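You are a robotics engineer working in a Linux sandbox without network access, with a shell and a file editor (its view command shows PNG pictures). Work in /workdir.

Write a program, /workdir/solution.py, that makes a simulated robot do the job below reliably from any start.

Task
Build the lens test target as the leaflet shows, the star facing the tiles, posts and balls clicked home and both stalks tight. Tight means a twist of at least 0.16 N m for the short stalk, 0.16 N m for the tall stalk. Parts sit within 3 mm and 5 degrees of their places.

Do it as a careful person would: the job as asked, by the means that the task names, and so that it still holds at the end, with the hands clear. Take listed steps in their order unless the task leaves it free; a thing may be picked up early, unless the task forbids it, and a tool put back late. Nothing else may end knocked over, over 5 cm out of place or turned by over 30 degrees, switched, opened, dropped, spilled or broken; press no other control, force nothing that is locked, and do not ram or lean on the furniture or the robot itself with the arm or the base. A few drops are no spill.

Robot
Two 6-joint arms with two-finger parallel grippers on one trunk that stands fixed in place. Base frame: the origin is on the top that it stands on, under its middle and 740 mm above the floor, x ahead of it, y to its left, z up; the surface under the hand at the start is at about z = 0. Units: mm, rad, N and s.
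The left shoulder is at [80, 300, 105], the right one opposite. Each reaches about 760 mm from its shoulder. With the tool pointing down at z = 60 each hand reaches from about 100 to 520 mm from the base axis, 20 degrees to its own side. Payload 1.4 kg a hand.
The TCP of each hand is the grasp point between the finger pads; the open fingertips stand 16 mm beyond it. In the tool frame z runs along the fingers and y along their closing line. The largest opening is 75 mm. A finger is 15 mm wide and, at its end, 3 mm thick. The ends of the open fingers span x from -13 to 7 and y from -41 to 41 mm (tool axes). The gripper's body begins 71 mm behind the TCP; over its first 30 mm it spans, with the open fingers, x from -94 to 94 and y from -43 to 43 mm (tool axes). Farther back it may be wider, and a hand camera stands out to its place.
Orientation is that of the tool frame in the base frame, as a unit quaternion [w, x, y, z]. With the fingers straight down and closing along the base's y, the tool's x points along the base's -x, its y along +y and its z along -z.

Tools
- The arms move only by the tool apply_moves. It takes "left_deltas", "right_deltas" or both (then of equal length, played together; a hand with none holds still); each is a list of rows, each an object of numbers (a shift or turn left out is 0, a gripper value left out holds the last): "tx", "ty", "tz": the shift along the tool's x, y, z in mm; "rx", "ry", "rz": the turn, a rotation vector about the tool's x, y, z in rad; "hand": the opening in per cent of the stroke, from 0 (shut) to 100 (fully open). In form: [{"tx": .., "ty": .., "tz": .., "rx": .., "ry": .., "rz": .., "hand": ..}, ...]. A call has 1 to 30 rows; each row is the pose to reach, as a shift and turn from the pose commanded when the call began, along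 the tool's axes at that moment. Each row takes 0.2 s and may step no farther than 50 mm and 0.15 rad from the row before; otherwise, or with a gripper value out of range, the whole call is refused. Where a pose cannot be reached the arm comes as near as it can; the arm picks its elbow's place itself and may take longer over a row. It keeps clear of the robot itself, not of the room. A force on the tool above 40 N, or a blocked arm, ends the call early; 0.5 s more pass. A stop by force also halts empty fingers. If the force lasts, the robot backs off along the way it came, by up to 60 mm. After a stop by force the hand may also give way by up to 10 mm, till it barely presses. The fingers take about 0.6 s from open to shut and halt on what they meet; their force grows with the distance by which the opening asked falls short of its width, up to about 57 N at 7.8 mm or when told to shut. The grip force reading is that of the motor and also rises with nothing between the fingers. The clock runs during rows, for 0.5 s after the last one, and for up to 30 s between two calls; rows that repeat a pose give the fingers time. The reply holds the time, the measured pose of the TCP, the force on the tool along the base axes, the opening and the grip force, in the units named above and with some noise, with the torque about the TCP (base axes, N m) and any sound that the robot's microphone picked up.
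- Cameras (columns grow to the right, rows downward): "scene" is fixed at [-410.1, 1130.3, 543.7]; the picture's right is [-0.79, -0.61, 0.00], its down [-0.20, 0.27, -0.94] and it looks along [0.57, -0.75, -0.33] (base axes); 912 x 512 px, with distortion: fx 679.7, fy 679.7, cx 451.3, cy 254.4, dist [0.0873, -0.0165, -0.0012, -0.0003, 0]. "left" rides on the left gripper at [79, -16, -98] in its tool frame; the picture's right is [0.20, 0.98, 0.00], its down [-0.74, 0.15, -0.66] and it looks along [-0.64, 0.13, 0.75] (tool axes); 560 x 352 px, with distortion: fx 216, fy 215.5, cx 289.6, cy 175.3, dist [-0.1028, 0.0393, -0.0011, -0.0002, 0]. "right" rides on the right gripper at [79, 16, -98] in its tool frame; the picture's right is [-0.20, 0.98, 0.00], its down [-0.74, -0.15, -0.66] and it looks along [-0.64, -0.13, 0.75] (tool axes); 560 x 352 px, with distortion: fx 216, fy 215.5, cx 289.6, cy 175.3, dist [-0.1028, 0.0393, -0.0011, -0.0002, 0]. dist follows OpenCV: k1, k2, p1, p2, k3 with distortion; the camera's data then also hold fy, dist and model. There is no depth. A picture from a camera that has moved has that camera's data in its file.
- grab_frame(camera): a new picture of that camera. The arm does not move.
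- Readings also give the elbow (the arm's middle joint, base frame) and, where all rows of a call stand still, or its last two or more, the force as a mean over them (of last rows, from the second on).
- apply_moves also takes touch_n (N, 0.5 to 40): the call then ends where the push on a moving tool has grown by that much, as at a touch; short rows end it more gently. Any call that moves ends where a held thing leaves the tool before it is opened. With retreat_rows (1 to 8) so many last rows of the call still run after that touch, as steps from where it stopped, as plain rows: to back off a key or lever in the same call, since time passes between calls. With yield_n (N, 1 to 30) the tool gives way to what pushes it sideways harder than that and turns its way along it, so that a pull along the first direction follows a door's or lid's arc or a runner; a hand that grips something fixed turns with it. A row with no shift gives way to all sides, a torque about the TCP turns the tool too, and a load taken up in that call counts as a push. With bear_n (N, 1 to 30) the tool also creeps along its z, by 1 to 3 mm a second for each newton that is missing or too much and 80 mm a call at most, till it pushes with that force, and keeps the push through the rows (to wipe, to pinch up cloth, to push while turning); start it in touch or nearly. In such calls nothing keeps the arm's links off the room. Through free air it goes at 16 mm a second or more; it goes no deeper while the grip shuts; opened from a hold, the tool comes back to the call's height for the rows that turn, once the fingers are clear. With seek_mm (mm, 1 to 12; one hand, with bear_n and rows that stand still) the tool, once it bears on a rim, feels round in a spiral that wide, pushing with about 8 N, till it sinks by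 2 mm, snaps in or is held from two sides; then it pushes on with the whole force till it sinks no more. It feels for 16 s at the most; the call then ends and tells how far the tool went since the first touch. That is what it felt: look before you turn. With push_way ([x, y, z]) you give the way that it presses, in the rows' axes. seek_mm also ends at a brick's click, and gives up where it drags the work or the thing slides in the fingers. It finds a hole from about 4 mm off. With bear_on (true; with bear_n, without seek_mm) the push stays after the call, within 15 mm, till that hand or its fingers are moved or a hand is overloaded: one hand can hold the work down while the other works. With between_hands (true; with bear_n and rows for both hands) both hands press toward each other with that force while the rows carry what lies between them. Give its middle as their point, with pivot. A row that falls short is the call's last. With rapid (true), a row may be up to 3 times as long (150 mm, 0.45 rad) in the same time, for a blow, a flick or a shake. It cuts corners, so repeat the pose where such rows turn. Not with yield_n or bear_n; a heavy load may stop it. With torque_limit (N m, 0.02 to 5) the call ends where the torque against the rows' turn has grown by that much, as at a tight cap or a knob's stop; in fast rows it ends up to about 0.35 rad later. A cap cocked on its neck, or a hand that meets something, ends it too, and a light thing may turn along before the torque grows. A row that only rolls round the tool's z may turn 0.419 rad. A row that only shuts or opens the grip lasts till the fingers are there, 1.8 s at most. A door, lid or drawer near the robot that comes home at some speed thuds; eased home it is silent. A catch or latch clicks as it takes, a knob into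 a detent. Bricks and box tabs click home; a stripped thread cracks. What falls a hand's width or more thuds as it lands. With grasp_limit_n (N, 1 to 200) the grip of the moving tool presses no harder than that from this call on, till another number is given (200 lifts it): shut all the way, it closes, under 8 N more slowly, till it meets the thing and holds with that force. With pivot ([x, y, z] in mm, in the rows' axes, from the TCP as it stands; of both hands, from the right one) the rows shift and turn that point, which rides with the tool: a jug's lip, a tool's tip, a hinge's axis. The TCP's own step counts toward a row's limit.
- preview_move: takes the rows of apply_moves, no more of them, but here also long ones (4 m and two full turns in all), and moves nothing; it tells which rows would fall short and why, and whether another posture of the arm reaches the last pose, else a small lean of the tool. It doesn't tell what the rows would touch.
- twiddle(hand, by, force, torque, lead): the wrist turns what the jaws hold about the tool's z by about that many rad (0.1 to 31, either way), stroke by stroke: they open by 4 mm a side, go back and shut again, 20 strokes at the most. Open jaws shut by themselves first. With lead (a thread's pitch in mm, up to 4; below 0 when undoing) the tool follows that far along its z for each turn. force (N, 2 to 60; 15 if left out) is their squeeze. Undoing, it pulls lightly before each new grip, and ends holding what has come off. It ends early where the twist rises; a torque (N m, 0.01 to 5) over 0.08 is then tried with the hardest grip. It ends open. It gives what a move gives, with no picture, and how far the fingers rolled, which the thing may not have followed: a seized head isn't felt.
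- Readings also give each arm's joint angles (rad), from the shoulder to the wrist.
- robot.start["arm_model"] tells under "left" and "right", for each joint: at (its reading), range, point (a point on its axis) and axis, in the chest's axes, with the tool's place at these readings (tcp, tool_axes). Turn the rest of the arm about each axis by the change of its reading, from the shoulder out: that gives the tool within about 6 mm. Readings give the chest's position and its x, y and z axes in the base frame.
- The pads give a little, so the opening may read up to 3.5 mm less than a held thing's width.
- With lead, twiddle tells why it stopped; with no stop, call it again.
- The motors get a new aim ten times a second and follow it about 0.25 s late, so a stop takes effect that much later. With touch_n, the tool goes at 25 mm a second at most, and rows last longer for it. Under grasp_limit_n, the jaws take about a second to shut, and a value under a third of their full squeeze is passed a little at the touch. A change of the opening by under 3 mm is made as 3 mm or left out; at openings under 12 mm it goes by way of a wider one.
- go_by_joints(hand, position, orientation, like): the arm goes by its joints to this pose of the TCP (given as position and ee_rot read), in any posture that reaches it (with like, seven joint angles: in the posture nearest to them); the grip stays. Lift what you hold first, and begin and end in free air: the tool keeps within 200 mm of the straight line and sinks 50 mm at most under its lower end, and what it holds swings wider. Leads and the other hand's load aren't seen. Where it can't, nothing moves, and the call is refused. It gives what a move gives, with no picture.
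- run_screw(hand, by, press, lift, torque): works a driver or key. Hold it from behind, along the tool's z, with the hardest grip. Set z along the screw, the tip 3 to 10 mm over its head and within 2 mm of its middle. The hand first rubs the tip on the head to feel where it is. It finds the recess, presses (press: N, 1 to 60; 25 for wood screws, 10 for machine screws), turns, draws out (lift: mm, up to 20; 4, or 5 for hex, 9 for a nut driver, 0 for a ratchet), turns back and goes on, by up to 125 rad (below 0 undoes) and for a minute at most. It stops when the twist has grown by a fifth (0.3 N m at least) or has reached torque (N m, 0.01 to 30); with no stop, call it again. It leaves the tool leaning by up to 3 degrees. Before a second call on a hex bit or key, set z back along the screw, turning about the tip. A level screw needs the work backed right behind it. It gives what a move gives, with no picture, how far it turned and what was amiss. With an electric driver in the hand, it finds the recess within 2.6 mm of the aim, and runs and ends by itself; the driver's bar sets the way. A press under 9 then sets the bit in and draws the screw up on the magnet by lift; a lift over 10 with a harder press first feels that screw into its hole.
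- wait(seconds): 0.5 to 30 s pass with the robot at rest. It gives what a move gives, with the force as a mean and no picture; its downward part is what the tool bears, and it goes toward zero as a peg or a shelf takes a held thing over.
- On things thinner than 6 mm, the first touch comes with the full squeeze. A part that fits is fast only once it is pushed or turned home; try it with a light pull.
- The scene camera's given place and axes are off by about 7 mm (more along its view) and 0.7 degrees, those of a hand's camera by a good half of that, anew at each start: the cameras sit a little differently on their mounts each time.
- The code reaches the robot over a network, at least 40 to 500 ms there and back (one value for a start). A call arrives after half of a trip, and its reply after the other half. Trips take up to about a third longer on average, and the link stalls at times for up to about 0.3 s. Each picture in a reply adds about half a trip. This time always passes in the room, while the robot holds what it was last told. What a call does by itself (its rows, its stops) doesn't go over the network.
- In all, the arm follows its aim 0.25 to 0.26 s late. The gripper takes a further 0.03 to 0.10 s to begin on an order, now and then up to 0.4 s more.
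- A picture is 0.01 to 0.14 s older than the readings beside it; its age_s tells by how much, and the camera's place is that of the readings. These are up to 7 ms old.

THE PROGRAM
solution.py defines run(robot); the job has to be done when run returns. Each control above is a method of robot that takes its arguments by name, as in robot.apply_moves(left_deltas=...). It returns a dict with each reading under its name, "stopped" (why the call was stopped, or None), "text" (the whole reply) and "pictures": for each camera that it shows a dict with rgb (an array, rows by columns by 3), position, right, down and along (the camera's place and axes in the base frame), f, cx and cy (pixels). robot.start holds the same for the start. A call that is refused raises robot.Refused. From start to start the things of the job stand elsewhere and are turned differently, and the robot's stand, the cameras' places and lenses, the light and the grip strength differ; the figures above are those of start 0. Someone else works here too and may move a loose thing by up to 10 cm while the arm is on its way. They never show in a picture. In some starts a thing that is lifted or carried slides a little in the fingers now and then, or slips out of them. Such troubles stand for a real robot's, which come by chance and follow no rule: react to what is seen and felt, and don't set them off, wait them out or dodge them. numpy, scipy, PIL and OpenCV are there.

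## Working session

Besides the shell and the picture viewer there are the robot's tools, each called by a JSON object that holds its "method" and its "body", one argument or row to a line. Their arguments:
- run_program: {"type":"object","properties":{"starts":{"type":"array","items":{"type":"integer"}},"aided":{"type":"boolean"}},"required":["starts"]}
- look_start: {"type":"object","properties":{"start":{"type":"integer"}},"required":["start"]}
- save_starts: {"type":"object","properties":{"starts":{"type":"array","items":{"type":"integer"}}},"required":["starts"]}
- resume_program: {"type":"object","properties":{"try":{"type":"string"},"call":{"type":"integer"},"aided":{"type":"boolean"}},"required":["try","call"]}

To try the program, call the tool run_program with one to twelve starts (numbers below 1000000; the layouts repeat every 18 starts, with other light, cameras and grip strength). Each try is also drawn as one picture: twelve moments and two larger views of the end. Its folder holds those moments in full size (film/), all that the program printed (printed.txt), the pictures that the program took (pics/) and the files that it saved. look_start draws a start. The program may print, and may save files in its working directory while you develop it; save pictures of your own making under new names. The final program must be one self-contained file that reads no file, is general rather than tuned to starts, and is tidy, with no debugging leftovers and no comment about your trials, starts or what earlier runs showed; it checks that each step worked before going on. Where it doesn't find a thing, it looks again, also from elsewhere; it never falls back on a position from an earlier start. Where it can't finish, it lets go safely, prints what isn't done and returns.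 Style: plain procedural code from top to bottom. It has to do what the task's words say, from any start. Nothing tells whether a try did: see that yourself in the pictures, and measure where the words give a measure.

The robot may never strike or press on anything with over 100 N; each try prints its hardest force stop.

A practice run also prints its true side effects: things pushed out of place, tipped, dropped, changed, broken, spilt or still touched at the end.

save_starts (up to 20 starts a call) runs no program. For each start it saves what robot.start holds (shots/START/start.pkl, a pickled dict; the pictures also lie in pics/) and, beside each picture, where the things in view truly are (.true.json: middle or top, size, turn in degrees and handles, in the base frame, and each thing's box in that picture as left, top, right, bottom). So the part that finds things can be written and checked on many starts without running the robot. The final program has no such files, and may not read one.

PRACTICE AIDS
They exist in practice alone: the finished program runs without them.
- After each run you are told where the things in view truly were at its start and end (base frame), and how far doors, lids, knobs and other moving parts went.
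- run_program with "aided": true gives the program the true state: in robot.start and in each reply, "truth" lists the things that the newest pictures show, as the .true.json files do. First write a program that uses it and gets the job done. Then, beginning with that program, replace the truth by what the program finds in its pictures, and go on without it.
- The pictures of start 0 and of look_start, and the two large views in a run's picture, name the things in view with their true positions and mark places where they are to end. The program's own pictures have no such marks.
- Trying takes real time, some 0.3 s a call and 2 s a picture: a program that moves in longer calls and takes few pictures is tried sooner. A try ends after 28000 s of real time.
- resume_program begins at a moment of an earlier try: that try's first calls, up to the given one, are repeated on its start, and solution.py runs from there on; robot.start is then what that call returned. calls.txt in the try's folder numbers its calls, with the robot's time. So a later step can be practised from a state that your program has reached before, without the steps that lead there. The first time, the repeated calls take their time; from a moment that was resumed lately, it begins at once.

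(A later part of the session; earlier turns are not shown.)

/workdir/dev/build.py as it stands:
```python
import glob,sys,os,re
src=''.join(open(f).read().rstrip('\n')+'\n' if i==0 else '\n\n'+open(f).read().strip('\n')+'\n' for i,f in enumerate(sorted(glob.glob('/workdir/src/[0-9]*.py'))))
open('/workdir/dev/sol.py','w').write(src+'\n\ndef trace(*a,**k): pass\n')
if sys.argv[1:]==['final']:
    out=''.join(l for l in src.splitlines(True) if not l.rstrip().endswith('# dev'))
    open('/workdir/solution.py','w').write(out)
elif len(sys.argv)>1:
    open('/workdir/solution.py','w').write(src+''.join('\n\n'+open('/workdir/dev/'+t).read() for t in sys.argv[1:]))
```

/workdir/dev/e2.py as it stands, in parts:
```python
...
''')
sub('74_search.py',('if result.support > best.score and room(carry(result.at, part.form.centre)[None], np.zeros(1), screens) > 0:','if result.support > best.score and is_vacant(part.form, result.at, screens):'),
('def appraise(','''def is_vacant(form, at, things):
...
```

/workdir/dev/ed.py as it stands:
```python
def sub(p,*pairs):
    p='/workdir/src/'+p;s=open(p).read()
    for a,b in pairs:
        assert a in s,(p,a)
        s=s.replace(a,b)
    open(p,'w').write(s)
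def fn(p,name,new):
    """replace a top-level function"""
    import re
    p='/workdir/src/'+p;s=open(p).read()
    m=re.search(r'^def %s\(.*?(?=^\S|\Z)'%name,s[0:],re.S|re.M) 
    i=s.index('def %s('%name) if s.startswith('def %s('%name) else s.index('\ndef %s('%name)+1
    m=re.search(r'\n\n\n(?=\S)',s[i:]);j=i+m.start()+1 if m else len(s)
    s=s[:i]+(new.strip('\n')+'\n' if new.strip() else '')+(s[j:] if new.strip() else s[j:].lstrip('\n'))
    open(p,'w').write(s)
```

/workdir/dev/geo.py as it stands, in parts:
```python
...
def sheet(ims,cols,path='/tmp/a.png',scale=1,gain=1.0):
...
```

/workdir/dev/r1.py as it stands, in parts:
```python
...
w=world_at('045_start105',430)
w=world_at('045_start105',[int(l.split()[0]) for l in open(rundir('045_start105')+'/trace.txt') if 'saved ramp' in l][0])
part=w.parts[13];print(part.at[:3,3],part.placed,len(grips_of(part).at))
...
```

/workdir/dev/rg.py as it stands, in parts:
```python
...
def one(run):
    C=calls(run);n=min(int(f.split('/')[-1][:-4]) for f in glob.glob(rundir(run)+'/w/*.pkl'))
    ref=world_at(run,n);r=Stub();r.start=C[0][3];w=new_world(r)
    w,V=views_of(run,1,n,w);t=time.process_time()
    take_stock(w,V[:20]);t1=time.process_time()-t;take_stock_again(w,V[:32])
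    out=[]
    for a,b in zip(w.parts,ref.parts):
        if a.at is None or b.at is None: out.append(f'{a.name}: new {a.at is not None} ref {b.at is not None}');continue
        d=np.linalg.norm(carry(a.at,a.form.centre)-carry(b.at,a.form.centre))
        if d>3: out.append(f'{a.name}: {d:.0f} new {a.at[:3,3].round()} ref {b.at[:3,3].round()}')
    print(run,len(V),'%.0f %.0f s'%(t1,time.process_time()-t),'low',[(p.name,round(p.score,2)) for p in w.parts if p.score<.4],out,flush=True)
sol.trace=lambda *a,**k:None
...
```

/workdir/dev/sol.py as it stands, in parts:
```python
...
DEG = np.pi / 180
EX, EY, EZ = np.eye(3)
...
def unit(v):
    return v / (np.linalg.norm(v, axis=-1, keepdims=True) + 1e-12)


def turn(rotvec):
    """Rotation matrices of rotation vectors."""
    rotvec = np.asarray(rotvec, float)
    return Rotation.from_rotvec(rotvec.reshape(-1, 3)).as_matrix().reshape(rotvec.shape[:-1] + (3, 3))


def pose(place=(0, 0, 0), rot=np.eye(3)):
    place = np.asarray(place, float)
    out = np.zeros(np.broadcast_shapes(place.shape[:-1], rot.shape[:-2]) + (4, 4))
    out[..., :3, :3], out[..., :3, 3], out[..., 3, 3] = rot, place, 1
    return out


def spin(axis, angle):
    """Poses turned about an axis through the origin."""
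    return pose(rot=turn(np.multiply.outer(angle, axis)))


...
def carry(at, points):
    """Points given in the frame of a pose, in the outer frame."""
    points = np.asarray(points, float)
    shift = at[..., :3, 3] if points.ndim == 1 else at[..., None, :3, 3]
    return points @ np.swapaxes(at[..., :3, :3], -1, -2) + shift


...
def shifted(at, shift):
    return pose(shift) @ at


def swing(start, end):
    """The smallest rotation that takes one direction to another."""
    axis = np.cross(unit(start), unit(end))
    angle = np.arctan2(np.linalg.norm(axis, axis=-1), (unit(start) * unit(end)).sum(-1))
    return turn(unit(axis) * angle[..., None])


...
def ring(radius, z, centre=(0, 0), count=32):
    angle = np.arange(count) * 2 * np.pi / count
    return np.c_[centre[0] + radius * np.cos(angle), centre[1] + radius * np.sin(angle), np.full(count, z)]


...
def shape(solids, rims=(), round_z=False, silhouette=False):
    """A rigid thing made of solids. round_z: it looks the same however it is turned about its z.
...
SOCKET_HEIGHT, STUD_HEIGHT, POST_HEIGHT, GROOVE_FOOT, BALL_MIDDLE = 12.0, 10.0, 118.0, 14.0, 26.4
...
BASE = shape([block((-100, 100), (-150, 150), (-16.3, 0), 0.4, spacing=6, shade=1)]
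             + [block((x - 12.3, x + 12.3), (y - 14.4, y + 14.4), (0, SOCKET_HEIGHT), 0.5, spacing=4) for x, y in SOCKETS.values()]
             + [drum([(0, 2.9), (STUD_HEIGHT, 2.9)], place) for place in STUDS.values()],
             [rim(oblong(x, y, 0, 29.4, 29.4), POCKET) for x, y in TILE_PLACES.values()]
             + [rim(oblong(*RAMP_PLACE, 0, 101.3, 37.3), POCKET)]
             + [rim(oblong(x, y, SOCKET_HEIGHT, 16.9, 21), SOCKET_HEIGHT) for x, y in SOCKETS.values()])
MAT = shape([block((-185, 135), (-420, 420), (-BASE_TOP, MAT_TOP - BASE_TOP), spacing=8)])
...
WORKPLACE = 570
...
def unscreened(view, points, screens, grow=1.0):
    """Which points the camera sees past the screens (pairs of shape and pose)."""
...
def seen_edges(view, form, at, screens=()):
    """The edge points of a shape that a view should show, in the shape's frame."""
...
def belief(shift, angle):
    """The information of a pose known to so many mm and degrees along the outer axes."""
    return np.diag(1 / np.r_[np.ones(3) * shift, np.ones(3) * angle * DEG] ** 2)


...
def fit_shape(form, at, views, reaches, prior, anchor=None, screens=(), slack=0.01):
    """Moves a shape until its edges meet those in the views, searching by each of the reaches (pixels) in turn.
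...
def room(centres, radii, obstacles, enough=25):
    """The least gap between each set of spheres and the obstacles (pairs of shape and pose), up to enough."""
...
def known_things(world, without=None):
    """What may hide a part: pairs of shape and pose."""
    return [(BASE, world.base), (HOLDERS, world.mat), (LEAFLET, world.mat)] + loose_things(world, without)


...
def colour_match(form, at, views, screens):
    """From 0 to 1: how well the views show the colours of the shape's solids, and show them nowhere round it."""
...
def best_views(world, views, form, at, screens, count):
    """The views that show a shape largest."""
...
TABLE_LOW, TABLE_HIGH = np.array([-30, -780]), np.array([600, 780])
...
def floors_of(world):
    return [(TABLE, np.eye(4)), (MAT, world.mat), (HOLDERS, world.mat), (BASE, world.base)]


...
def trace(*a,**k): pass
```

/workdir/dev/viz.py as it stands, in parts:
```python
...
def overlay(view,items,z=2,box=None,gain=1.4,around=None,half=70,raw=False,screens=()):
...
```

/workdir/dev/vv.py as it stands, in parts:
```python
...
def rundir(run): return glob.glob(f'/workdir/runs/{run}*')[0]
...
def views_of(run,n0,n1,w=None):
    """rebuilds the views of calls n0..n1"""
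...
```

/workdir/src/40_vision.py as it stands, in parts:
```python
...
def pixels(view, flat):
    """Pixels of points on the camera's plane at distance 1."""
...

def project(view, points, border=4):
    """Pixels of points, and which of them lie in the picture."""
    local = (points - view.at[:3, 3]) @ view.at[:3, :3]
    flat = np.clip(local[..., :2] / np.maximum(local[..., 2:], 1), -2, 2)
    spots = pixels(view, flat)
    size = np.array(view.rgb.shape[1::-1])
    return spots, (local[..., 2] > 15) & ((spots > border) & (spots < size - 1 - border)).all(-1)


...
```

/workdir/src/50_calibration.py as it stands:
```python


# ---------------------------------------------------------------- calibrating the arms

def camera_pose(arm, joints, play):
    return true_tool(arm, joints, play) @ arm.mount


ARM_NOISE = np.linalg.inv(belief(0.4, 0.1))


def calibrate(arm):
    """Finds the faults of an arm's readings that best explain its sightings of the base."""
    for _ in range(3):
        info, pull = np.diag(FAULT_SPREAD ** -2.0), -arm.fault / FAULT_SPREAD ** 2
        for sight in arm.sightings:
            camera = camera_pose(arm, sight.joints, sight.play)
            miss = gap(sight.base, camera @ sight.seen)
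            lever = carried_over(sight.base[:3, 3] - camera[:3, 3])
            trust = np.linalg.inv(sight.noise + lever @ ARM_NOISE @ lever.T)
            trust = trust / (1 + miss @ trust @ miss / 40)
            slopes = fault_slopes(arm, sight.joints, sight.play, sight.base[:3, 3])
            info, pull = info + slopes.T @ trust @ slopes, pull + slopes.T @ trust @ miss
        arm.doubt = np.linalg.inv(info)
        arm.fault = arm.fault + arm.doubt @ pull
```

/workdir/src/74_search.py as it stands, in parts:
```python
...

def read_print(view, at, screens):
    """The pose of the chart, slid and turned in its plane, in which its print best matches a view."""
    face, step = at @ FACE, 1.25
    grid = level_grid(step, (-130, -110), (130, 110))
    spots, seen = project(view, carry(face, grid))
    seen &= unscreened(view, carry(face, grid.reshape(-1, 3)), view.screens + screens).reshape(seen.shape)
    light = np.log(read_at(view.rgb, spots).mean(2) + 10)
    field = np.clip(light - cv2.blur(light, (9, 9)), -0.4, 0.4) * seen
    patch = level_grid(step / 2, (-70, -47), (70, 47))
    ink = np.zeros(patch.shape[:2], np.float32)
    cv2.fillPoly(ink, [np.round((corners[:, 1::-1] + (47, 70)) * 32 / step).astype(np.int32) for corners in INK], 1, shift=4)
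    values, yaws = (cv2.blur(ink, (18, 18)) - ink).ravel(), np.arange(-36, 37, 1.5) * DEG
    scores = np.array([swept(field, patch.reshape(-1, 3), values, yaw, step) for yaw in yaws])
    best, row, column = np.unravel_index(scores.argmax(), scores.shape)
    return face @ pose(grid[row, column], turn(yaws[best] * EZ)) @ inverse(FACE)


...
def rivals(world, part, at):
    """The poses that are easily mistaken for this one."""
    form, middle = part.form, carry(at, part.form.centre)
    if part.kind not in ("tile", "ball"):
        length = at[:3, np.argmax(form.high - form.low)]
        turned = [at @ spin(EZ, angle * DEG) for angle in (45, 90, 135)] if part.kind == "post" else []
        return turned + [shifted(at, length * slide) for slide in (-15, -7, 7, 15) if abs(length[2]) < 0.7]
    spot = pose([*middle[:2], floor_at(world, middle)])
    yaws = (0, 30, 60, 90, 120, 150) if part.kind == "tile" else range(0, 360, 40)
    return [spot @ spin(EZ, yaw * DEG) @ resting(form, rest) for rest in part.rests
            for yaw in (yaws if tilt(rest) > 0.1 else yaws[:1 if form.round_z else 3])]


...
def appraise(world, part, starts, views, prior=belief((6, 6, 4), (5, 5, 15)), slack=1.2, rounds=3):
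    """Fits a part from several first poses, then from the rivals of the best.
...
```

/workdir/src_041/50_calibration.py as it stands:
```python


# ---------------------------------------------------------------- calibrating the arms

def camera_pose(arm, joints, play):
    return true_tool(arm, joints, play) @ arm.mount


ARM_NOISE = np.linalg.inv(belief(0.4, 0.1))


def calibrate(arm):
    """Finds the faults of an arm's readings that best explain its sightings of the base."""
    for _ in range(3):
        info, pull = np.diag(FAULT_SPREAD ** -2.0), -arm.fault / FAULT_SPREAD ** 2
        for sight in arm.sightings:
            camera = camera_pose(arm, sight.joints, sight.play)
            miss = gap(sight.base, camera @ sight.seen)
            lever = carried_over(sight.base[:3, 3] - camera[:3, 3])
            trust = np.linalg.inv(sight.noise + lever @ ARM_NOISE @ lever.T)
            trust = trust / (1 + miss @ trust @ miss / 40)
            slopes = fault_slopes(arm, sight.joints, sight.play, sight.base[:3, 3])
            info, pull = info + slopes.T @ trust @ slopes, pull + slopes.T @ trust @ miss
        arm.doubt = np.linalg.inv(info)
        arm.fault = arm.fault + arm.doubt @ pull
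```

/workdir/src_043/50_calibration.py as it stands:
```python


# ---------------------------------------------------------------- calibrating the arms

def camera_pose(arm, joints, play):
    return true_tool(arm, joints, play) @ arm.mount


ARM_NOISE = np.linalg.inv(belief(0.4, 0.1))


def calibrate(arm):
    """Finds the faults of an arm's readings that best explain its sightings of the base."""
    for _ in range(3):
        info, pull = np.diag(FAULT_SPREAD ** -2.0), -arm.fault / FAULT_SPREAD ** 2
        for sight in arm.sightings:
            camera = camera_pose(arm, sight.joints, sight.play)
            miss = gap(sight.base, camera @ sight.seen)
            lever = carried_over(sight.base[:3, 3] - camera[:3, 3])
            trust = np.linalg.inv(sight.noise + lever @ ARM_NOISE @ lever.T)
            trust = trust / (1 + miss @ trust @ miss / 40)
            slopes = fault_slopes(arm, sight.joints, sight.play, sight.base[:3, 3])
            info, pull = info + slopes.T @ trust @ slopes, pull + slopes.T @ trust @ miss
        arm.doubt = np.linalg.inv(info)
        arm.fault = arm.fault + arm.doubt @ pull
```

```bash
cd /workdir/dev; cat ../src/50_calibration.py ../src/72_base.py | grep -A28 "^def tints\|^def swept\|^def mean_seen" | head -75; cat > p2.py <<'E'
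from vv import *
sol.trace=lambda *a,**k:None
rows=[]
for run,a,b,pt,name in(('046_start85',349,357,(435,-119,63),'left post'),('046_start87',328,336,(465,-137,16),'right post')):
    w,V=views_of(run,a,b);part=[p for p in w.parts if p.name==name][0];part.at=None
    rng=np.random.default_rng(0);res=[];sc=known_things(w,part)
    for i in range(150):
        if '85' in run: d=unit(np.array([.35,.6,.7])+rng.normal(size=3)*.12)
        else: d=unit(np.array([0,1,0])+rng.normal(size=3)*.03)
        R=swing(EZ,d)@turn(rng.uniform(0,np.pi)*EZ);at=pose(pt+rng.normal(size=3)*2,R)@pose(-65*EZ)
        res.append(fit_shape(part.form,at,V,(7,5,3,2),belief(6,(8,8,15)),None,sc,2.5))
    res.sort(key=lambda r:-r.support);print([round(r.support,2) for r in res[:150:8]]);r=res[0];print(r.at,r.count)
    best_views(w,V,part.form,r.at,sc,5);print(colour_match(part.form,r.at,[v for v in V if hasattr(v,'tint')],sc));pickle.dump(r.at,open(f'/tmp/{run}.at','wb'))
    for v in V: rows.append(overlay(v,[(part.form,r.at)],z=3,around=pt,half=66))
sheet(rows,4)
E
OMP_NUM_THREADS=1 python3 p2.py
```

```text
def tints(view, white=(0, 0), screens=()):
    """A picture as brightness against the table, redness and blueness against the white, and roughness.
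    It holds NaN where the robot or the screens hide the table."""
    height, width = view.rgb.shape[:2]
    spots = np.stack(np.meshgrid(np.arange(1.5, width, 4), np.arange(1.5, height, 4)), -1)
    flat = (spots - view.lens[2:]) / view.lens[:2]
    for _ in range(4):
        flat = flat + 0.8 * (spots - pixels(view, flat)) / view.lens[:2]
    rays = np.dstack([flat, np.ones(flat.shape[:2])]).reshape(-1, 3) @ view.at[:3, :3].T
    ground = view.at[:3, 3] + rays * view.at[2, 3] / np.maximum(-rays[:, 2:], 0.1)
    clear = unscreened(view, ground, view.screens + list(screens), 2).reshape(spots.shape[:2])
    table = clear & (np.abs(ground - [280, 0, 0]) < [340, 760, 1]).all(1).reshape(clear.shape)
    red, green, blue = cv2.split(np.log(cv2.GaussianBlur(view.rgb.astype(np.float32), (0, 0), 0.8) + 3))
    level = np.percentile(green[2::4, 2::4][table if table.any() else ~table], 65)
    rough = cv2.blur(np.abs(green - cv2.blur(green, (5, 5))), (5, 5))
    image = np.dstack([green - level, red - green - white[0], blue - green - white[1], rough]).astype(np.float32)
    image[cv2.resize(clear.astype(np.float32), (width, height)) < 0.9] = np.nan
    return image


def tints_at(view, image, points):
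    spots, inside = project(view, points, 1)
    return np.where(inside[..., None], read_at(image, spots), np.nan)


def mean_seen(values, least=0.3):
    """The mean over the first axis of all that is not NaN."""
    return np.nansum(values, 0) / (np.isfinite(values).sum(0) + least)


def swept(field, points, values, yaw, step):
    """For each cell of a level field, the sum of the values times the field at the points round it."""
    cells = np.round(points[:, :2] @ turn(yaw * EZ)[:2, :2].T / step).astype(int)
    half = np.abs(cells).max()
    kernel = np.zeros((2 * half + 1, 2 * half + 1), np.float32)
    np.add.at(kernel, tuple((cells + half).T), values)
    return cv2.filter2D(field.astype(np.float32), -1, kernel, borderType=cv2.BORDER_CONSTANT)


def plate_likeness(image):
    """The plate is darker and less red than the table and the mat."""
    return np.clip(-2 * (image[..., :1] + image[..., 1:2]), 0, 1)


def guess_base(views):
    """The place of the plate, as far as uncalibrated views tell it."""
    grid = level_grid(6, (60, -660), (660, 660)) + BASE_TOP * EZ
    dark = mean_seen(np.array([plate_likeness(tints_at(view, tints(view), grid))[..., 0] for view in views]))
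    patch = level_grid(3, (-135, -185), (136, 186)).reshape(-1, 3)
    inside = (np.abs(patch[:, :2]) < BASE.high[:2]).all(1)
    yaws = np.arange(-40, 41, 4) * DEG
    scores = np.array([swept(dark, patch, np.where(inside, 1 / inside.sum(), -1 / (~inside).sum()), yaw, 6) for yaw in yaws])
    yaw, i, j = np.unravel_index(scores.argmax(), scores.shape)
    return pose(grid[i, j], turn(yaws[yaw] * EZ))


def likely_turns(view, base):
    """The few poses of the base, turned about the camera, whose outline best parts dark from light."""
    edge = BASE.solids[0].edges[::3]
[np.float64(0.64), np.float64(0.32), np.float64(0.29), np.float64(0.28), np.float64(0.27), np.float64(0.26), np.float64(0.25), np.float64(0.25), np.float64(0.25), np.float64(0.24), np.float64(0.23), np.float64(0.23), np.float64(0.22), np.float64(0.22), np.float64(0.22), np.float64(0.21), np.float64(0.21), np.float64(0.2), np.float64(0.19)]
[[  -0.92   -0.38    0.12  424.56]
 [   0.36   -0.65    0.66 -163.16]
 [  -0.17    0.65    0.74   15.6 ]
 [   0.      0.      0.      1.  ]] 609
0.22944594987282277
[np.float64(0.44), np.float64(0.39), np.float64(0.37), np.float64(0.37), np.float64(0.36), np.float64(0.35), np.float64(0.34), np.float64(0.33), np.float64(0.32), np.float64(0.31), np.float64(0.31), np.float64(0.31), np.float64(0.3), np.float64(0.29), np.float64(0.29), np.float64(0.27), np.float64(0.26), np.float64(0.25), np.float64(0.24)]
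[[   0.7    -0.71   -0.01  465.11]
 [   0.02    0.01    1.   -201.1 ]
 [  -0.71   -0.7     0.02   11.09]
 [   0.      0.      0.      1.  ]] 361
0.2787905621918123
```

View /tmp/a.png

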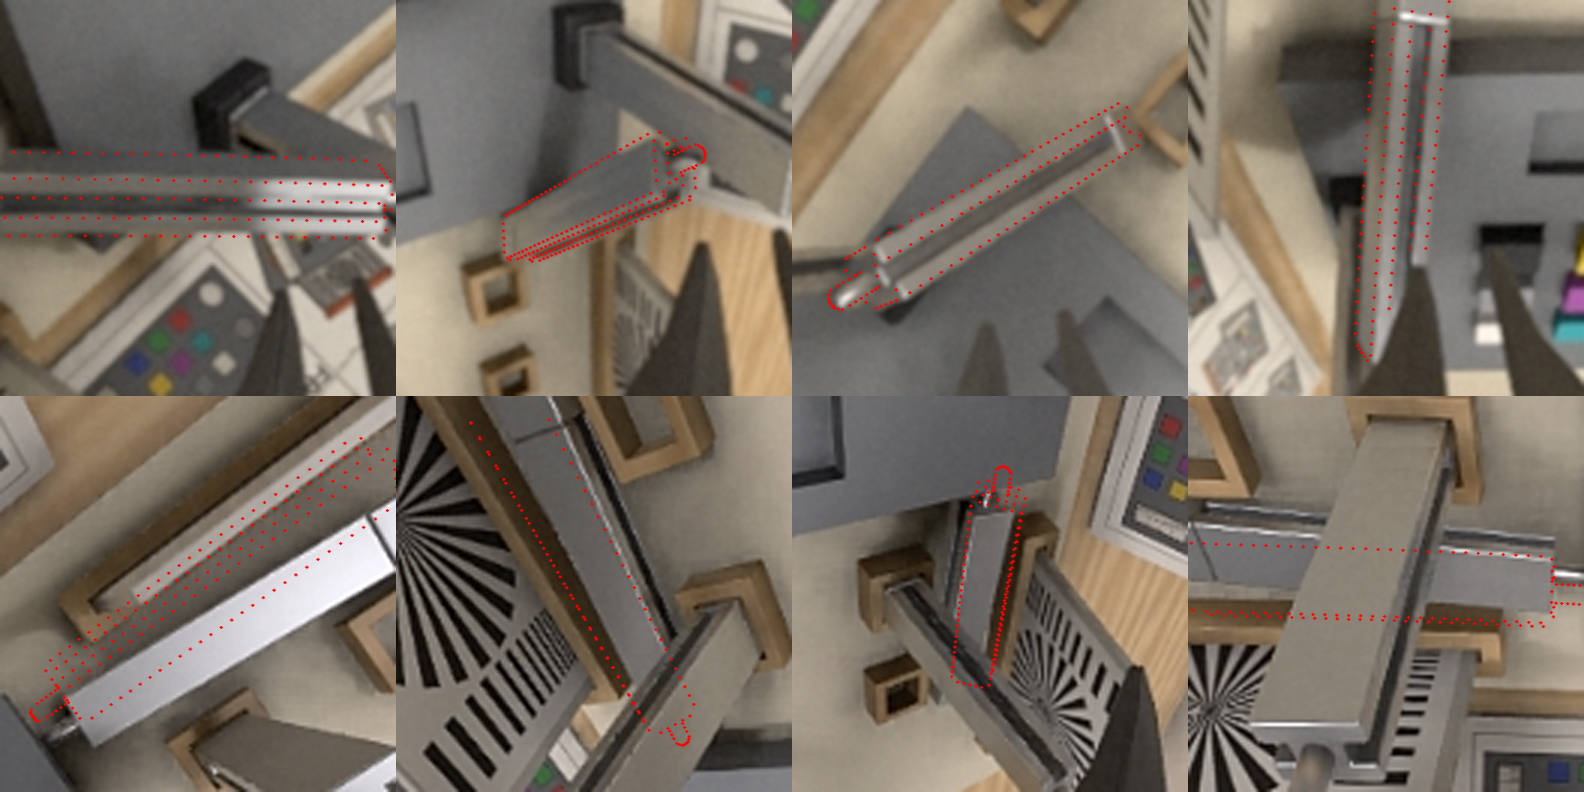

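```bash
cd /workdir/dev; grep -n -A14 "^def room\|^def distances\|^def loose_things\|^def swing" ../src/*.py | cut -d- -f3- | cut -c1-150 | head -80; python3 -c "
import cv2;print(cv2.__version__,hasattr(cv2,'createLineSegmentDetector'))"; sed -n 1,20p ../src/10_geometry.py
```

```text
../src/10_geometry.py:84:def swing(start, end):
    """The smallest rotation that takes one direction to another."""
    axis = np.cross(unit(start), unit(end))
    angle = np.arctan2(np.linalg.norm(axis, axis=-1), (unit(start) * unit(end)).sum(-1))
    return turn(unit(axis) * angle[..., None])


def tilt(at):
    return np.arccos(np.clip(at[..., 2, 2], -1, 1))


# ---------------------------------------------------------------- arm kinematics

JOINT_LOW = np.array([-2.58, -1.535, 0.035, -1.535, -1.535, -2.059])
JOINT_HIGH = np.array([2.58, 2.059, 3.054, 1.535, 1.535, 2.059])

../src/55_clearance.py:54:def distances(form, points, far):
    """How far points in a shape's frame lie outside it, up to far."""
    result = np.full(len(points), float(far))
    near = np.flatnonzero(((points > form.low - far) & (points < form.high + far)).all(1))
    for piece in form.solids if len(near) else ():
        close = near[((points[near] > piece.low - far) & (points[near] < piece.high + far)).all(1)]
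        if piece.ball:
            outside = np.linalg.norm(points[close] - piece.corners[0], axis=1) - piece.bevel
        else:
            outside = (points[close] @ piece.planes[:, :3].T + piece.planes[:, 3]).max(1)
        result[close] = np.minimum(result[close], outside)
    return result


../src/55_clearance.py:68:def room(centres, radii, obstacles, enough=25):
    """The least gap between each set of spheres and the obstacles (pairs of shape and pose), up to enough."""
    flat, far = centres.reshape(-1, 3), enough + radii.max()
    least = np.full(len(flat), float(far))
    middle = (flat.min(0) + flat.max(0)) / 2
    spread = np.linalg.norm(flat.max(0) - middle)
    for form, at in obstacles:
        if np.linalg.norm(carry(at, form.centre) - middle) < spread + form.radius + far:
            least = np.minimum(least, distances(form, carry(inverse(at), flat), far))
    return np.minimum((least.reshape(centres.shape[:-1]) - radii).min(-1), enough)


def arm_room(arm, joints, spheres, obstacles, enough=25):
    """The least gap that the arm and the spheres on its tool keep from the obstacles and from the upper arm."""
    tool, points, _ = arm_chain(arm.name, joints)

../src/55_clearance.py:107:def loose_things(world, without=None):
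    return [(part.form, part.at) for part in world.parts if part.at is not None and part is not without]


def obstacles_for(world, arm, without=None):
    other = world.arms[OTHER[arm.name]]
    load = [(other.load.form, held_pose(other))] if other.load and other.load is not without else []
    return world.floors + world.fixtures + loose_things(world, without) + load + arm_shapes(other)
4.12.0 True
"""Builds the lens test target: tiles, posts, star chart, rail, ramp, stalks and balls, in the leaflet's order.

Poses are 4x4 matrices, lengths are in mm and angles in rad. The hand cameras fit edge models of the
parts; the target base serves as the gauge against which the soft arms' readings are corrected.
"""
import contextlib
import functools
import itertools
from types import SimpleNamespace as Record

import cv2
import numpy as np
from scipy.spatial import ConvexHull
from scipy.spatial.distance import cdist
from scipy.spatial.transform import Rotation

DEG = np.pi / 180
EX, EY, EZ = np.eye(3)
SIDE = {"left": 1, "right": -1}
OTHER = {"left": "right", "right": "left"}
```

```bash
cd /workdir/dev; cp -r ../src ../src_046; grep -ln "^def tints(" ../src/*; python3 - <<'E'
from ed import *
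sub('40_vision.py',('''def project(view, points, border=4):''','''def rays_to(view, spots):
    """The directions in which a view shows these pixels, each 1 long along its axis."""
    flat = (spots - view.lens[2:]) / view.lens[:2]
    for _ in range(4):
        flat = flat + 0.8 * (spots - pixels(view, flat)) / view.lens[:2]
    return flat @ view.at[:3, :2].T + view.at[:3, 2]


def project(view, points, border=4):'''))
sub('72_base.py',('''    flat = (spots - view.lens[2:]) / view.lens[:2]
    for _ in range(4):
        flat = flat + 0.8 * (spots - pixels(view, flat)) / view.lens[:2]
    rays = np.dstack([flat, np.ones(flat.shape[:2])]).reshape(-1, 3) @ view.at[:3, :3].T
''','''    rays = rays_to(view, spots).reshape(-1, 3)
'''))
sub('74_search.py',('''def read_print(view, at, screens):''','''def straight_edges(view):
    """The rays to the ends of each long straight edge in a view, and the normal of their plane."""
    found = cv2.createLineSegmentDetector().detect(cv2.cvtColor(view.rgb, cv2.COLOR_RGB2GRAY))[0]
    ends = np.reshape([] if found is None else found, (-1, 2, 2))
    rays = rays_to(view, ends[np.linalg.norm(ends[:, 0] - ends[:, 1], axis=1) > 16])
    return Record(eye=view.at[:3, 3], rays=rays, normals=unit(np.cross(rays[:, 0], rays[:, 1])))


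def lines_in_space(one, two, longest):
    """The lines that the straight edges of two views may both show, as rows of middle, direction and length."""
    ways = np.cross(one.normals[:, None], two.normals)
    first, second = np.nonzero(np.linalg.norm(ways, axis=-1) > 0.25)
    ways, spans = unit(ways[first, second]), []
    for own, rays, other, normals in ((one, one.rays[first], two, two.normals[second]), (two, two.rays[second], one, one.normals[first])):
        depths = (normals @ (other.eye - own.eye))[:, None] / (rays * normals[:, None]).sum(-1)
        ends = own.eye + depths[..., None].clip(0, 2000) * rays
        spans.append((ends * ways[:, None]).sum(-1))
    start, stop = np.min(spans, 2).max(0), np.max(spans, 2).min(0)
    middles = ends[:, 0] + ((start + stop) / 2 - spans[1][:, 0])[:, None] * ways
    return np.c_[middles, ways, stop - start][(stop - start > 25) & (np.ptp(spans, axis=(0, 2)) < longest)]


def post_candidates(world, part, views, low, high, count=6):
    """Bare steel mirrors what is round it, so a post is told by its bundle of long edges, however it leans."""
    edges = [straight_edges(view) for view in views]
    lines = np.vstack([lines_in_space(one, two, 1.1 * POST_HEIGHT) for one, two in itertools.combinations(edges, 2)])
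    lines = lines[((lines[:, :3] > (*low, 0)) & (lines[:, :3] < (*high, POST_HEIGHT))).all(1)]
    things = known_things(world, part) + floors_of(world)
    lines = lines[room(lines[:, None, :3], np.zeros(1), things) > 3] if len(lines) else lines
    middles, ways, lengths = np.split(lines[np.argsort(-lines[:, 6])[:3000]], (3, 6), 1)
    along, cosines = ways @ middles.T - (ways * middles).sum(1, keepdims=True), ways @ ways.T
    kin = (np.abs(cosines) > np.cos(5 * DEG)) & (cdist(middles, middles) ** 2 - along ** 2 < 16 ** 2) & (np.abs(along) < 70)
    weights, found = lengths[:, 0], []
    while len(found) < count and weights.any():
        best = (kin @ weights).argmax()
        shares = kin[best] * weights / (kin[best] @ weights)
        middle, way, weights = shares @ middles, (shares * cosines[best]) @ ways, weights * ~kin[best]
        found.append([pose(middle, swing(EZ, end * way) @ turn(roll * DEG * EZ)) @ pose(-(POST_HEIGHT / 2 + slide) * EZ)
                      for end in (1, -1) for roll in (0, 45, 90, 135) for slide in (-12, 12)])
    return found


def read_print(view, at, screens):'''))
E
python3 build.py; cat > p3.py <<'E'
from vv import *
import time,re
sol.trace=lambda *a,**k:None
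def spans(run,name):
    T=[l.split() for l in open(rundir(run)+'/trace.txt')];out=[];prev=None
    for t in T:
        if t[1]=='FIND' and ' '.join(t[2:4])==name: out.append((prev+1,int(t[0]),t[4]))
        if t[1] in('FIND','TROUBLE'): prev=int(t[0])
    return out
for run,name in(('046_start85','left post'),('046_start87','right post'),('046_start84','right post'),('046_start86','left post'),('046_start88','right post'),('046_start89','left post'))[int(sys.argv[1])::2]:
  for a,b,stage in spans(run,name)[:4]:
    w,V=views_of(run,a,b);part=[p for p in w.parts if p.name==name][0];part.at=None;t=time.process_time()
    low=np.max([TABLE_LOW, w.mat[:2, 3] - WORKPLACE], 0);high=np.min([TABLE_HIGH, w.mat[:2, 3] + WORKPLACE], 0)
    G=post_candidates(w,part,V,low,high);t1=time.process_time()-t;out=[]
    for g in G:
        r=appraise(w,part,g,V,slack=2.5)
        out.append('%.2f/%.2f/%d %s'%(r.support,r.colour,r.count,carry(r.at,part.form.centre).round().astype(int)) if r.score else '-')
    print(run,stage,len(V),'%.0f %.0f s'%(t1,time.process_time()-t),' | '.join(out),flush=True)
E
export OMP_NUM_THREADS=1; python3 p3.py 0 > /tmp/a.txt 2>&1 & python3 p3.py 1; wait; cat /tmp/a.txt
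```

```text
../src/72_base.py
046_start87 last 4 0 10 s 0.46/0.15/388 [ 484 -131  113] | 0.35/0.03/228 [319 -31  59] | 0.32/0.15/386 [ 451 -181   86] | 0.43/0.02/279 [332 -45  41] | 0.42/0.13/291 [ 533 -110   80] | 0.28/0.21/453 [ 460 -180   84]
046_start87 hint 4 0 11 s 0.35/0.17/182 [ 513 -109  101] | 0.42/0.17/582 [482 -37  41] | 0.24/0.06/597 [355 -44  63] | 0.39/0.14/462 [513 -29 104] | 0.39/0.12/460 [513 -47 109] | 0.36/0.25/454 [522 -83  73]
046_start87 table 17 2 20 s 0.32/0.02/665 [346 -33  44] | 0.46/0.04/767 [183  41  18] | 0.31/0.07/775 [318 -30  62] | 0.41/0.40/408 [347 -71  17] | 0.54/0.03/550 [145  43   8] | 0.37/0.21/524 [357 -93  62]
046_start87 hint 4 0 11 s 0.49/0.25/171 [ 538 -107   82] | 0.44/0.16/441 [ 468 -139   35] | 0.56/0.38/231 [ 431 -135   12] | 0.30/0.21/243 [417 -98  86] | 0.14/0.03/381 [ 519 -218   60] | 0.38/0.35/459 [ 416 -128   61]
046_start86 last 4 0 12 s 0.54/0.20/533 [ 455 -149   63] | 0.39/0.06/473 [340 -94  61] | 0.45/0.17/291 [450   0  67] | 0.58/0.16/299 [ 500 -103   33] | 0.33/0.12/529 [ 375 -164  117] | 0.41/0.14/457 [ 483 -154   69]
046_start86 last 4 0 8 s 0.47/0.09/190 [411  -2  91] | 0.58/0.10/66 [ 511 -127   61] | 0.34/0.04/195 [268 310 105] | 0.21/0.04/557 [291 118  80] | 0.34/0.16/265 [448 -18  69] | 0.29/0.11/512 [421 131  97]
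046_start86 hint 4 0 9 s 0.43/0.23/521 [475 117  45] | 0.37/0.16/230 [468 249 106] | 0.40/0.26/307 [453 -12  99] | 0.46/0.35/224 [462 -40  97] | 0.29/0.15/379 [452 125  86] | 0.28/0.13/464 [440 120 116]
046_start86 table 17 2 19 s 0.40/0.01/813 [335 -98  36] | 0.59/0.24/578 [ 455 -150   61] | 0.32/0.16/467 [346 -72  29] | 0.47/0.20/419 [ 445 -128  105] | 0.35/0.04/837 [191 223  21] | 0.28/0.03/770 [165 262  83]
046_start89 last 4 0 11 s 0.41/0.24/491 [ 416 -127   66] | 0.49/0.22/355 [503 -67  30] | 0.37/0.20/487 [ 479 -159  103] | 0.35/0.14/477 [483 -92  89] | 0.26/0.19/400 [ 531 -114   99] | 0.40/0.16/404 [484 -70  50]
046_start89 hint 4 0 10 s 0.53/0.21/604 [ 419 -134   80] | 0.37/0.21/482 [ 470 -172  113] | 0.43/0.04/357 [356 -56  53] | 0.46/0.30/323 [501 -74  41] | 0.28/0.23/474 [ 459 -209   95] | 0.24/0.17/141 [ 533 -151   30]
046_start89 table 19 2 20 s 0.30/0.01/728 [339 -44  41] | 0.45/0.35/424 [ 425 -123   63] | 0.38/0.05/610 [196 162  19] | 0.29/0.27/432 [343 -74  18] | 0.37/0.04/720 [ 414 -348   16] | 0.35/0.02/834 [183  38  12]
046_start89 hint 4 0 10 s 0.51/0.16/553 [ 419 -121   47] | 0.28/0.22/573 [ 432 -193   92] | 0.37/0.14/408 [ 451 -202   89] | 0.30/0.22/456 [ 400 -206   94] | 0.29/0.26/496 [ 437 -191   96] | 0.43/0.17/153 [ 522 -109   59]
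046_start85 last 4 0 13 s 0.49/0.22/547 [ 429 -136   49] | 0.29/0.18/617 [ 424 -182   80] | 0.31/0.04/524 [ 324 -113   49] | 0.36/0.23/331 [515 -40  56] | 0.39/0.16/218 [ 488 -174   48] | 0.40/0.16/326 [514 -58  58]
046_start85 hint 4 0 11 s 0.56/0.23/600 [ 430 -131   55] | 0.18/0.14/126 [ 501 -211   33] | 0.29/0.15/420 [ 530 -161   97] | 0.45/0.13/606 [ 422 -137   76] | 0.27/0.16/275 [ 491 -178   46] | 0.35/0.15/387 [ 502 -101   98]
046_start85 table 19 2 16 s 0.56/0.29/650 [ 429 -132   53] | 0.30/0.04/938 [ 323 -106   53] | 0.29/0.04/879 [331 -92  63] | 0.24/0.15/802 [ 352 -154   68] | 0.39/0.37/195 [ 426 -118   94] | 0.38/0.52/215 [512 192  70]
046_start85 hint 4 0 9 s 0.51/0.12/366 [569 228  79] | 0.29/0.30/246 [444 401 101] | 0.08/0.09/104 [506 415 116] | 0.31/0.16/287 [500 319 128] | 0.30/0.15/518 [477 194  99] | 0.41/0.20/511 [509 167  49]
046_start84 last 4 0 9 s 0.45/0.03/260 [ 380 -379   99] | 0.34/0.07/266 [328 -57  88] | 0.38/0.14/392 [ 503 -187  100] | 0.54/0.14/173 [ 523 -153   80] | 0.35/0.14/516 [ 348 -233   29] | 0.49/0.17/362 [ 475 -110   56]
046_start84 hint 4 0 8 s 0.40/0.24/576 [ 343 -272   24] | 0.28/0.22/634 [ 317 -205   32] | 0.54/0.44/201 [ 445 -239   92] | 0.27/0.15/607 [ 342 -240   57] | 0.57/0.48/20 [ 533 -198   52] | 0.86/0.50/15 [ 515 -287   26]
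046_start84 table 17 4 21 s 0.69/0.21/715 [ 343 -260   14] | 0.43/0.12/695 [232  22  67] | 0.33/0.07/623 [326 -88  43] | 0.33/0.09/446 [175 390  36] | 0.36/0.02/798 [152 -57  38] | 0.40/0.01/745 [110 -30  42]
046_start84 hint 4 0 10 s 0.53/0.20/608 [ 353 -265   14] | 0.45/0.25/329 [ 424 -214   97] | 0.56/0.03/203 [ 325 -446  101] | 0.30/0.19/573 [ 324 -222   35] | 0.34/0.14/472 [ 288 -227  100] | 0.43/0.41/167 [ 499 -253   50]
046_start88 last 4 0 10 s 0.54/0.24/552 [ 421 -332   88] | 0.37/0.38/40 [ 529 -342   13] | 0.45/0.11/206 [ 504 -335   40] | 0.40/0.16/212 [ 499 -355   38] | 0.36/0.10/455 [ 322 -235   59] | 0.21/0.09/701 [ 310 -306  108]
```

```bash
cd /workdir/dev; python3 - <<'E'
from ed import *
fn('74_search.py','straight_edges','''def straight_edges(world, view, screens):
    """The long straight edges in a view that belong to no known thing: the rays to their ends and the normals of their planes."""
    found = cv2.createLineSegmentDetector().detect(cv2.cvtColor(view.rgb, cv2.COLOR_RGB2GRAY))[0]
    ends = np.reshape([] if found is None else found, (-1, 2, 2))
    spots = np.linspace(*ends[np.linalg.norm(ends[:, 0] - ends[:, 1], axis=1) > 16].swapaxes(0, 1), 5, axis=1)
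    rays, eye = rays_to(view, spots), view.at[:3, 3]
    known = [project(view, carry(at, seen_edges(view, form, at)[0]))[0] for form, at in ((BASE, world.base), (MAT, world.mat))]
    strange = (cdist(spots.reshape(-1, 2), np.vstack([*known, (-9, -9)])).min(1) > 4.5).reshape(-1, 5).sum(1) > 1
    ground = eye + rays[:, 2] * (eye[2] - 20) / np.maximum(-rays[:, 2, 2:], 0.1)
    rays = rays[strange & unscreened(view, ground, view.screens + screens, 3)][:, ::4]
    return Record(eye=eye, rays=rays, normals=unit(np.cross(rays[:, 0], rays[:, 1])))
''')
sub('74_search.py',('''[straight_edges(view) for view in views]''','''[straight_edges(world, view, known_things(world, part)[1:]) for view in views]'''),
('''        turned = [at @ spin(EZ, angle * DEG) for angle in (45, 90, 135)] if part.kind == "post" else []
        return turned + [shifted(at, length * slide) for slide in (-15, -7, 7, 15) if abs(length[2]) < 0.7]
''','''        poses = [shifted(at, length * slide) for slide in (-15, -7, 7, 15) if abs(length[2]) < 0.9]
        if part.kind == "post":
            poses += [at @ spin(EZ, angle * DEG) for angle in (30, 60, 90, 120, 150)] + list(at @ pose(ring(7, 0, count=6)))
            poses += [at @ pose(POST_HEIGHT * EZ) @ spin(EX, np.pi)]
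        return poses
'''))
E
python3 build.py; export OMP_NUM_THREADS=1; python3 p3.py 0 > /tmp/a.txt 2>&1 & python3 p3.py 1; wait; cat /tmp/a.txt
```

```text
046_start87 last 4 0 21 s 0.72/0.13/386 [ 455 -126    8] | 0.33/0.15/409 [ 466 -152   27] | 0.34/0.21/516 [ 444 -130   39] | 0.47/0.06/216 [312 -36  56] | 0.44/0.14/348 [ 420 -162   63] | 0.26/0.16/469 [404 -76  84]
046_start87 hint 4 0 19 s 0.45/0.16/430 [ 444 -135   24] | 0.33/0.13/406 [386 -18 107] | 0.19/0.20/529 [ 409 -140   50] | 0.16/0.07/425 [ 374 -174   45] | 0.47/0.13/407 [481 -35  29] | 0.26/0.05/504 [380 -26  80]
046_start87 table 17 1 25 s 0.31/0.01/747 [338 -34  43] | 0.52/0.03/568 [145  42   8] | 0.47/0.03/843 [170  21  27] | 0.32/0.10/508 [102 -48 114] | 0.28/0.18/395 [358 -25  29] | 0.34/0.01/891 [133  40  13]
046_start87 hint 4 0 17 s 0.28/0.27/525 [ 460 -141   28] | 0.37/0.16/568 [ 436 -164   36] | 0.44/0.07/691 [ 587 -325   71] | 0.40/0.16/636 [ 465 -195   23] | 0.41/0.11/692 [ 558 -306   92] | 0.38/0.07/454 [ 497 -369  114]
046_start86 last 4 0 18 s 0.30/0.23/584 [ 453 -194   35] | 0.31/0.07/510 [ 340 -102   57] | 0.62/0.21/483 [ 452 -151   73] | 0.38/0.21/396 [ 493 -119   37] | 0.34/0.22/623 [ 445 -205   42] | 0.35/0.17/293 [409 -61  95]
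046_start86 last 4 0 12 s 0.26/0.03/445 [194 311  54] | 0.40/0.04/286 [317 467  75] | 0.46/0.11/232 [149 297  64] | 0.29/0.15/397 [400 188  18] | 0.21/0.08/436 [233 145 111] | 0.30/0.05/271 [177 175  77]
046_start86 hint 4 0 9 s 0.38/0.03/265 [274 399  92] | 0.46/0.04/217 [298 504  63] | 0.35/0.03/202 [265 362 118] | 0.49/0.10/224 [178  30  25] | 0.35/0.11/248 [250 121 100] | 0.50/0.05/236 [177  70  52]
046_start86 table 17 0 26 s 0.39/0.05/623 [ 349 -107   36] | 0.55/0.26/569 [ 452 -148   60] | 0.36/0.12/902 [337 -83  68] | 0.43/0.02/784 [171 340  75] | 0.31/0.10/712 [ 165 -339   63] | 0.30/0.03/610 [330 -70  32]
046_start89 last 4 0 17 s 0.72/0.26/361 [ 418 -130   60] | 0.28/0.30/615 [ 418 -115   76] | 0.30/0.04/601 [336 -59  57] | 0.27/0.20/631 [ 422 -130   75] | 0.30/0.27/551 [ 447 -143   31] | 0.26/0.12/546 [358 -73  74]
046_start89 hint 4 0 16 s 0.63/0.23/595 [ 416 -132   71] | 0.32/0.23/539 [ 421 -142   86] | 0.54/0.32/289 [485 -62  63] | 0.36/0.22/375 [473 -89  68] | 0.44/0.03/358 [350 -54  53] | 0.30/0.26/575 [ 415 -140   95]
046_start89 table 19 0 24 s 0.60/0.34/159 [187 164   1] | 0.21/0.50/349 [  45 -208   10] | 0.64/0.38/223 [159 125   1] | 0.13/0.50/453 [ 54 201   3] | 0.25/0.12/554 [299 -51  50] | 0.36/0.04/771 [318 -48  64]
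046_start89 hint 4 0 14 s 0.58/0.15/574 [ 416 -119   57] | 0.21/0.15/621 [ 362 -153   82] | 0.35/0.30/176 [ 479 -212    2] | 0.36/0.23/343 [479 -21  42] | 0.41/0.05/168 [374 -44  31] | 0.35/0.28/577 [ 418 -129   85]
046_start85 last 4 0 24 s 0.64/0.25/593 [ 430 -129   54] | 0.27/0.22/590 [ 423 -166   79] | 0.63/0.23/611 [ 433 -120   62] | 0.25/0.24/423 [ 491 -163   34] | 0.41/0.27/526 [ 427 -110  102] | 0.26/0.23/533 [ 431 -112   33]
046_start85 hint 4 0 19 s 0.64/0.21/634 [ 431 -129   53] | 0.25/0.16/671 [ 410 -138  101] | 0.22/0.02/431 [308 -93  62] | 0.29/0.09/316 [ 227 -105   35] | 0.15/0.13/477 [ 272 -149  106] | 0.39/0.20/595 [ 421 -148   54]
046_start85 table 19 0 26 s 0.54/0.33/579 [ 435 -119   71] | 0.38/0.45/191 [ 429 -114  110] | 0.25/0.04/832 [ 325 -102   70] | 0.26/0.08/743 [ 326 -119   51] | 0.28/0.02/792 [162 -20  24] | 0.33/0.17/530 [333 -80  29]
046_start85 hint 4 0 3 s 0.22/0.18/440 [417 337 111]
046_start84 last 4 0 12 s 0.56/0.03/320 [ 425 -400   71] | 0.55/0.05/169 [ 364 -395  116] | 0.61/0.05/188 [ 394 -450   88] | 0.61/0.06/381 [ 330 -262   12] | 0.57/0.04/281 [ 458 -433   49] | 0.48/0.08/483 [ 341 -257   19]
046_start84 hint 4 0 17 s 0.51/0.15/635 [ 343 -261   19] | 0.31/0.24/587 [ 318 -200   29] | 0.29/0.19/594 [ 340 -331   27] | 0.26/0.17/687 [ 343 -245   47] | 0.41/0.18/608 [ 355 -256   22] | 0.53/0.02/352 [ 478 -386   70]
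046_start84 table 17 1 23 s 0.40/0.01/852 [154 -60  34] | 0.65/0.26/701 [ 356 -260   12] | 0.41/0.01/670 [108   1  38] | 0.37/0.02/646 [202 521  54] | 0.36/0.01/873 [129   7  12] | 0.43/0.01/684 [ 148 -184   20]
046_start84 hint 4 0 14 s 0.59/0.23/613 [ 345 -263   13] | 0.60/0.03/337 [ 468 -470   49] | 0.59/0.03/371 [ 506 -414   40] | 0.57/0.08/322 [ 432 -433  100] | 0.64/0.04/310 [ 460 -487   73] | 0.30/0.23/659 [ 316 -203   24]
046_start88 last 4 0 16 s 0.55/0.23/549 [ 421 -332   55] | 0.46/0.25/438 [ 413 -349   84] | 0.32/0.29/342 [ 454 -364   19] | 0.28/0.24/545 [ 454 -367   23] | 0.34/0.02/435 [ 514 -418   90] | 0.40/0.20/541 [ 421 -338   77]
```

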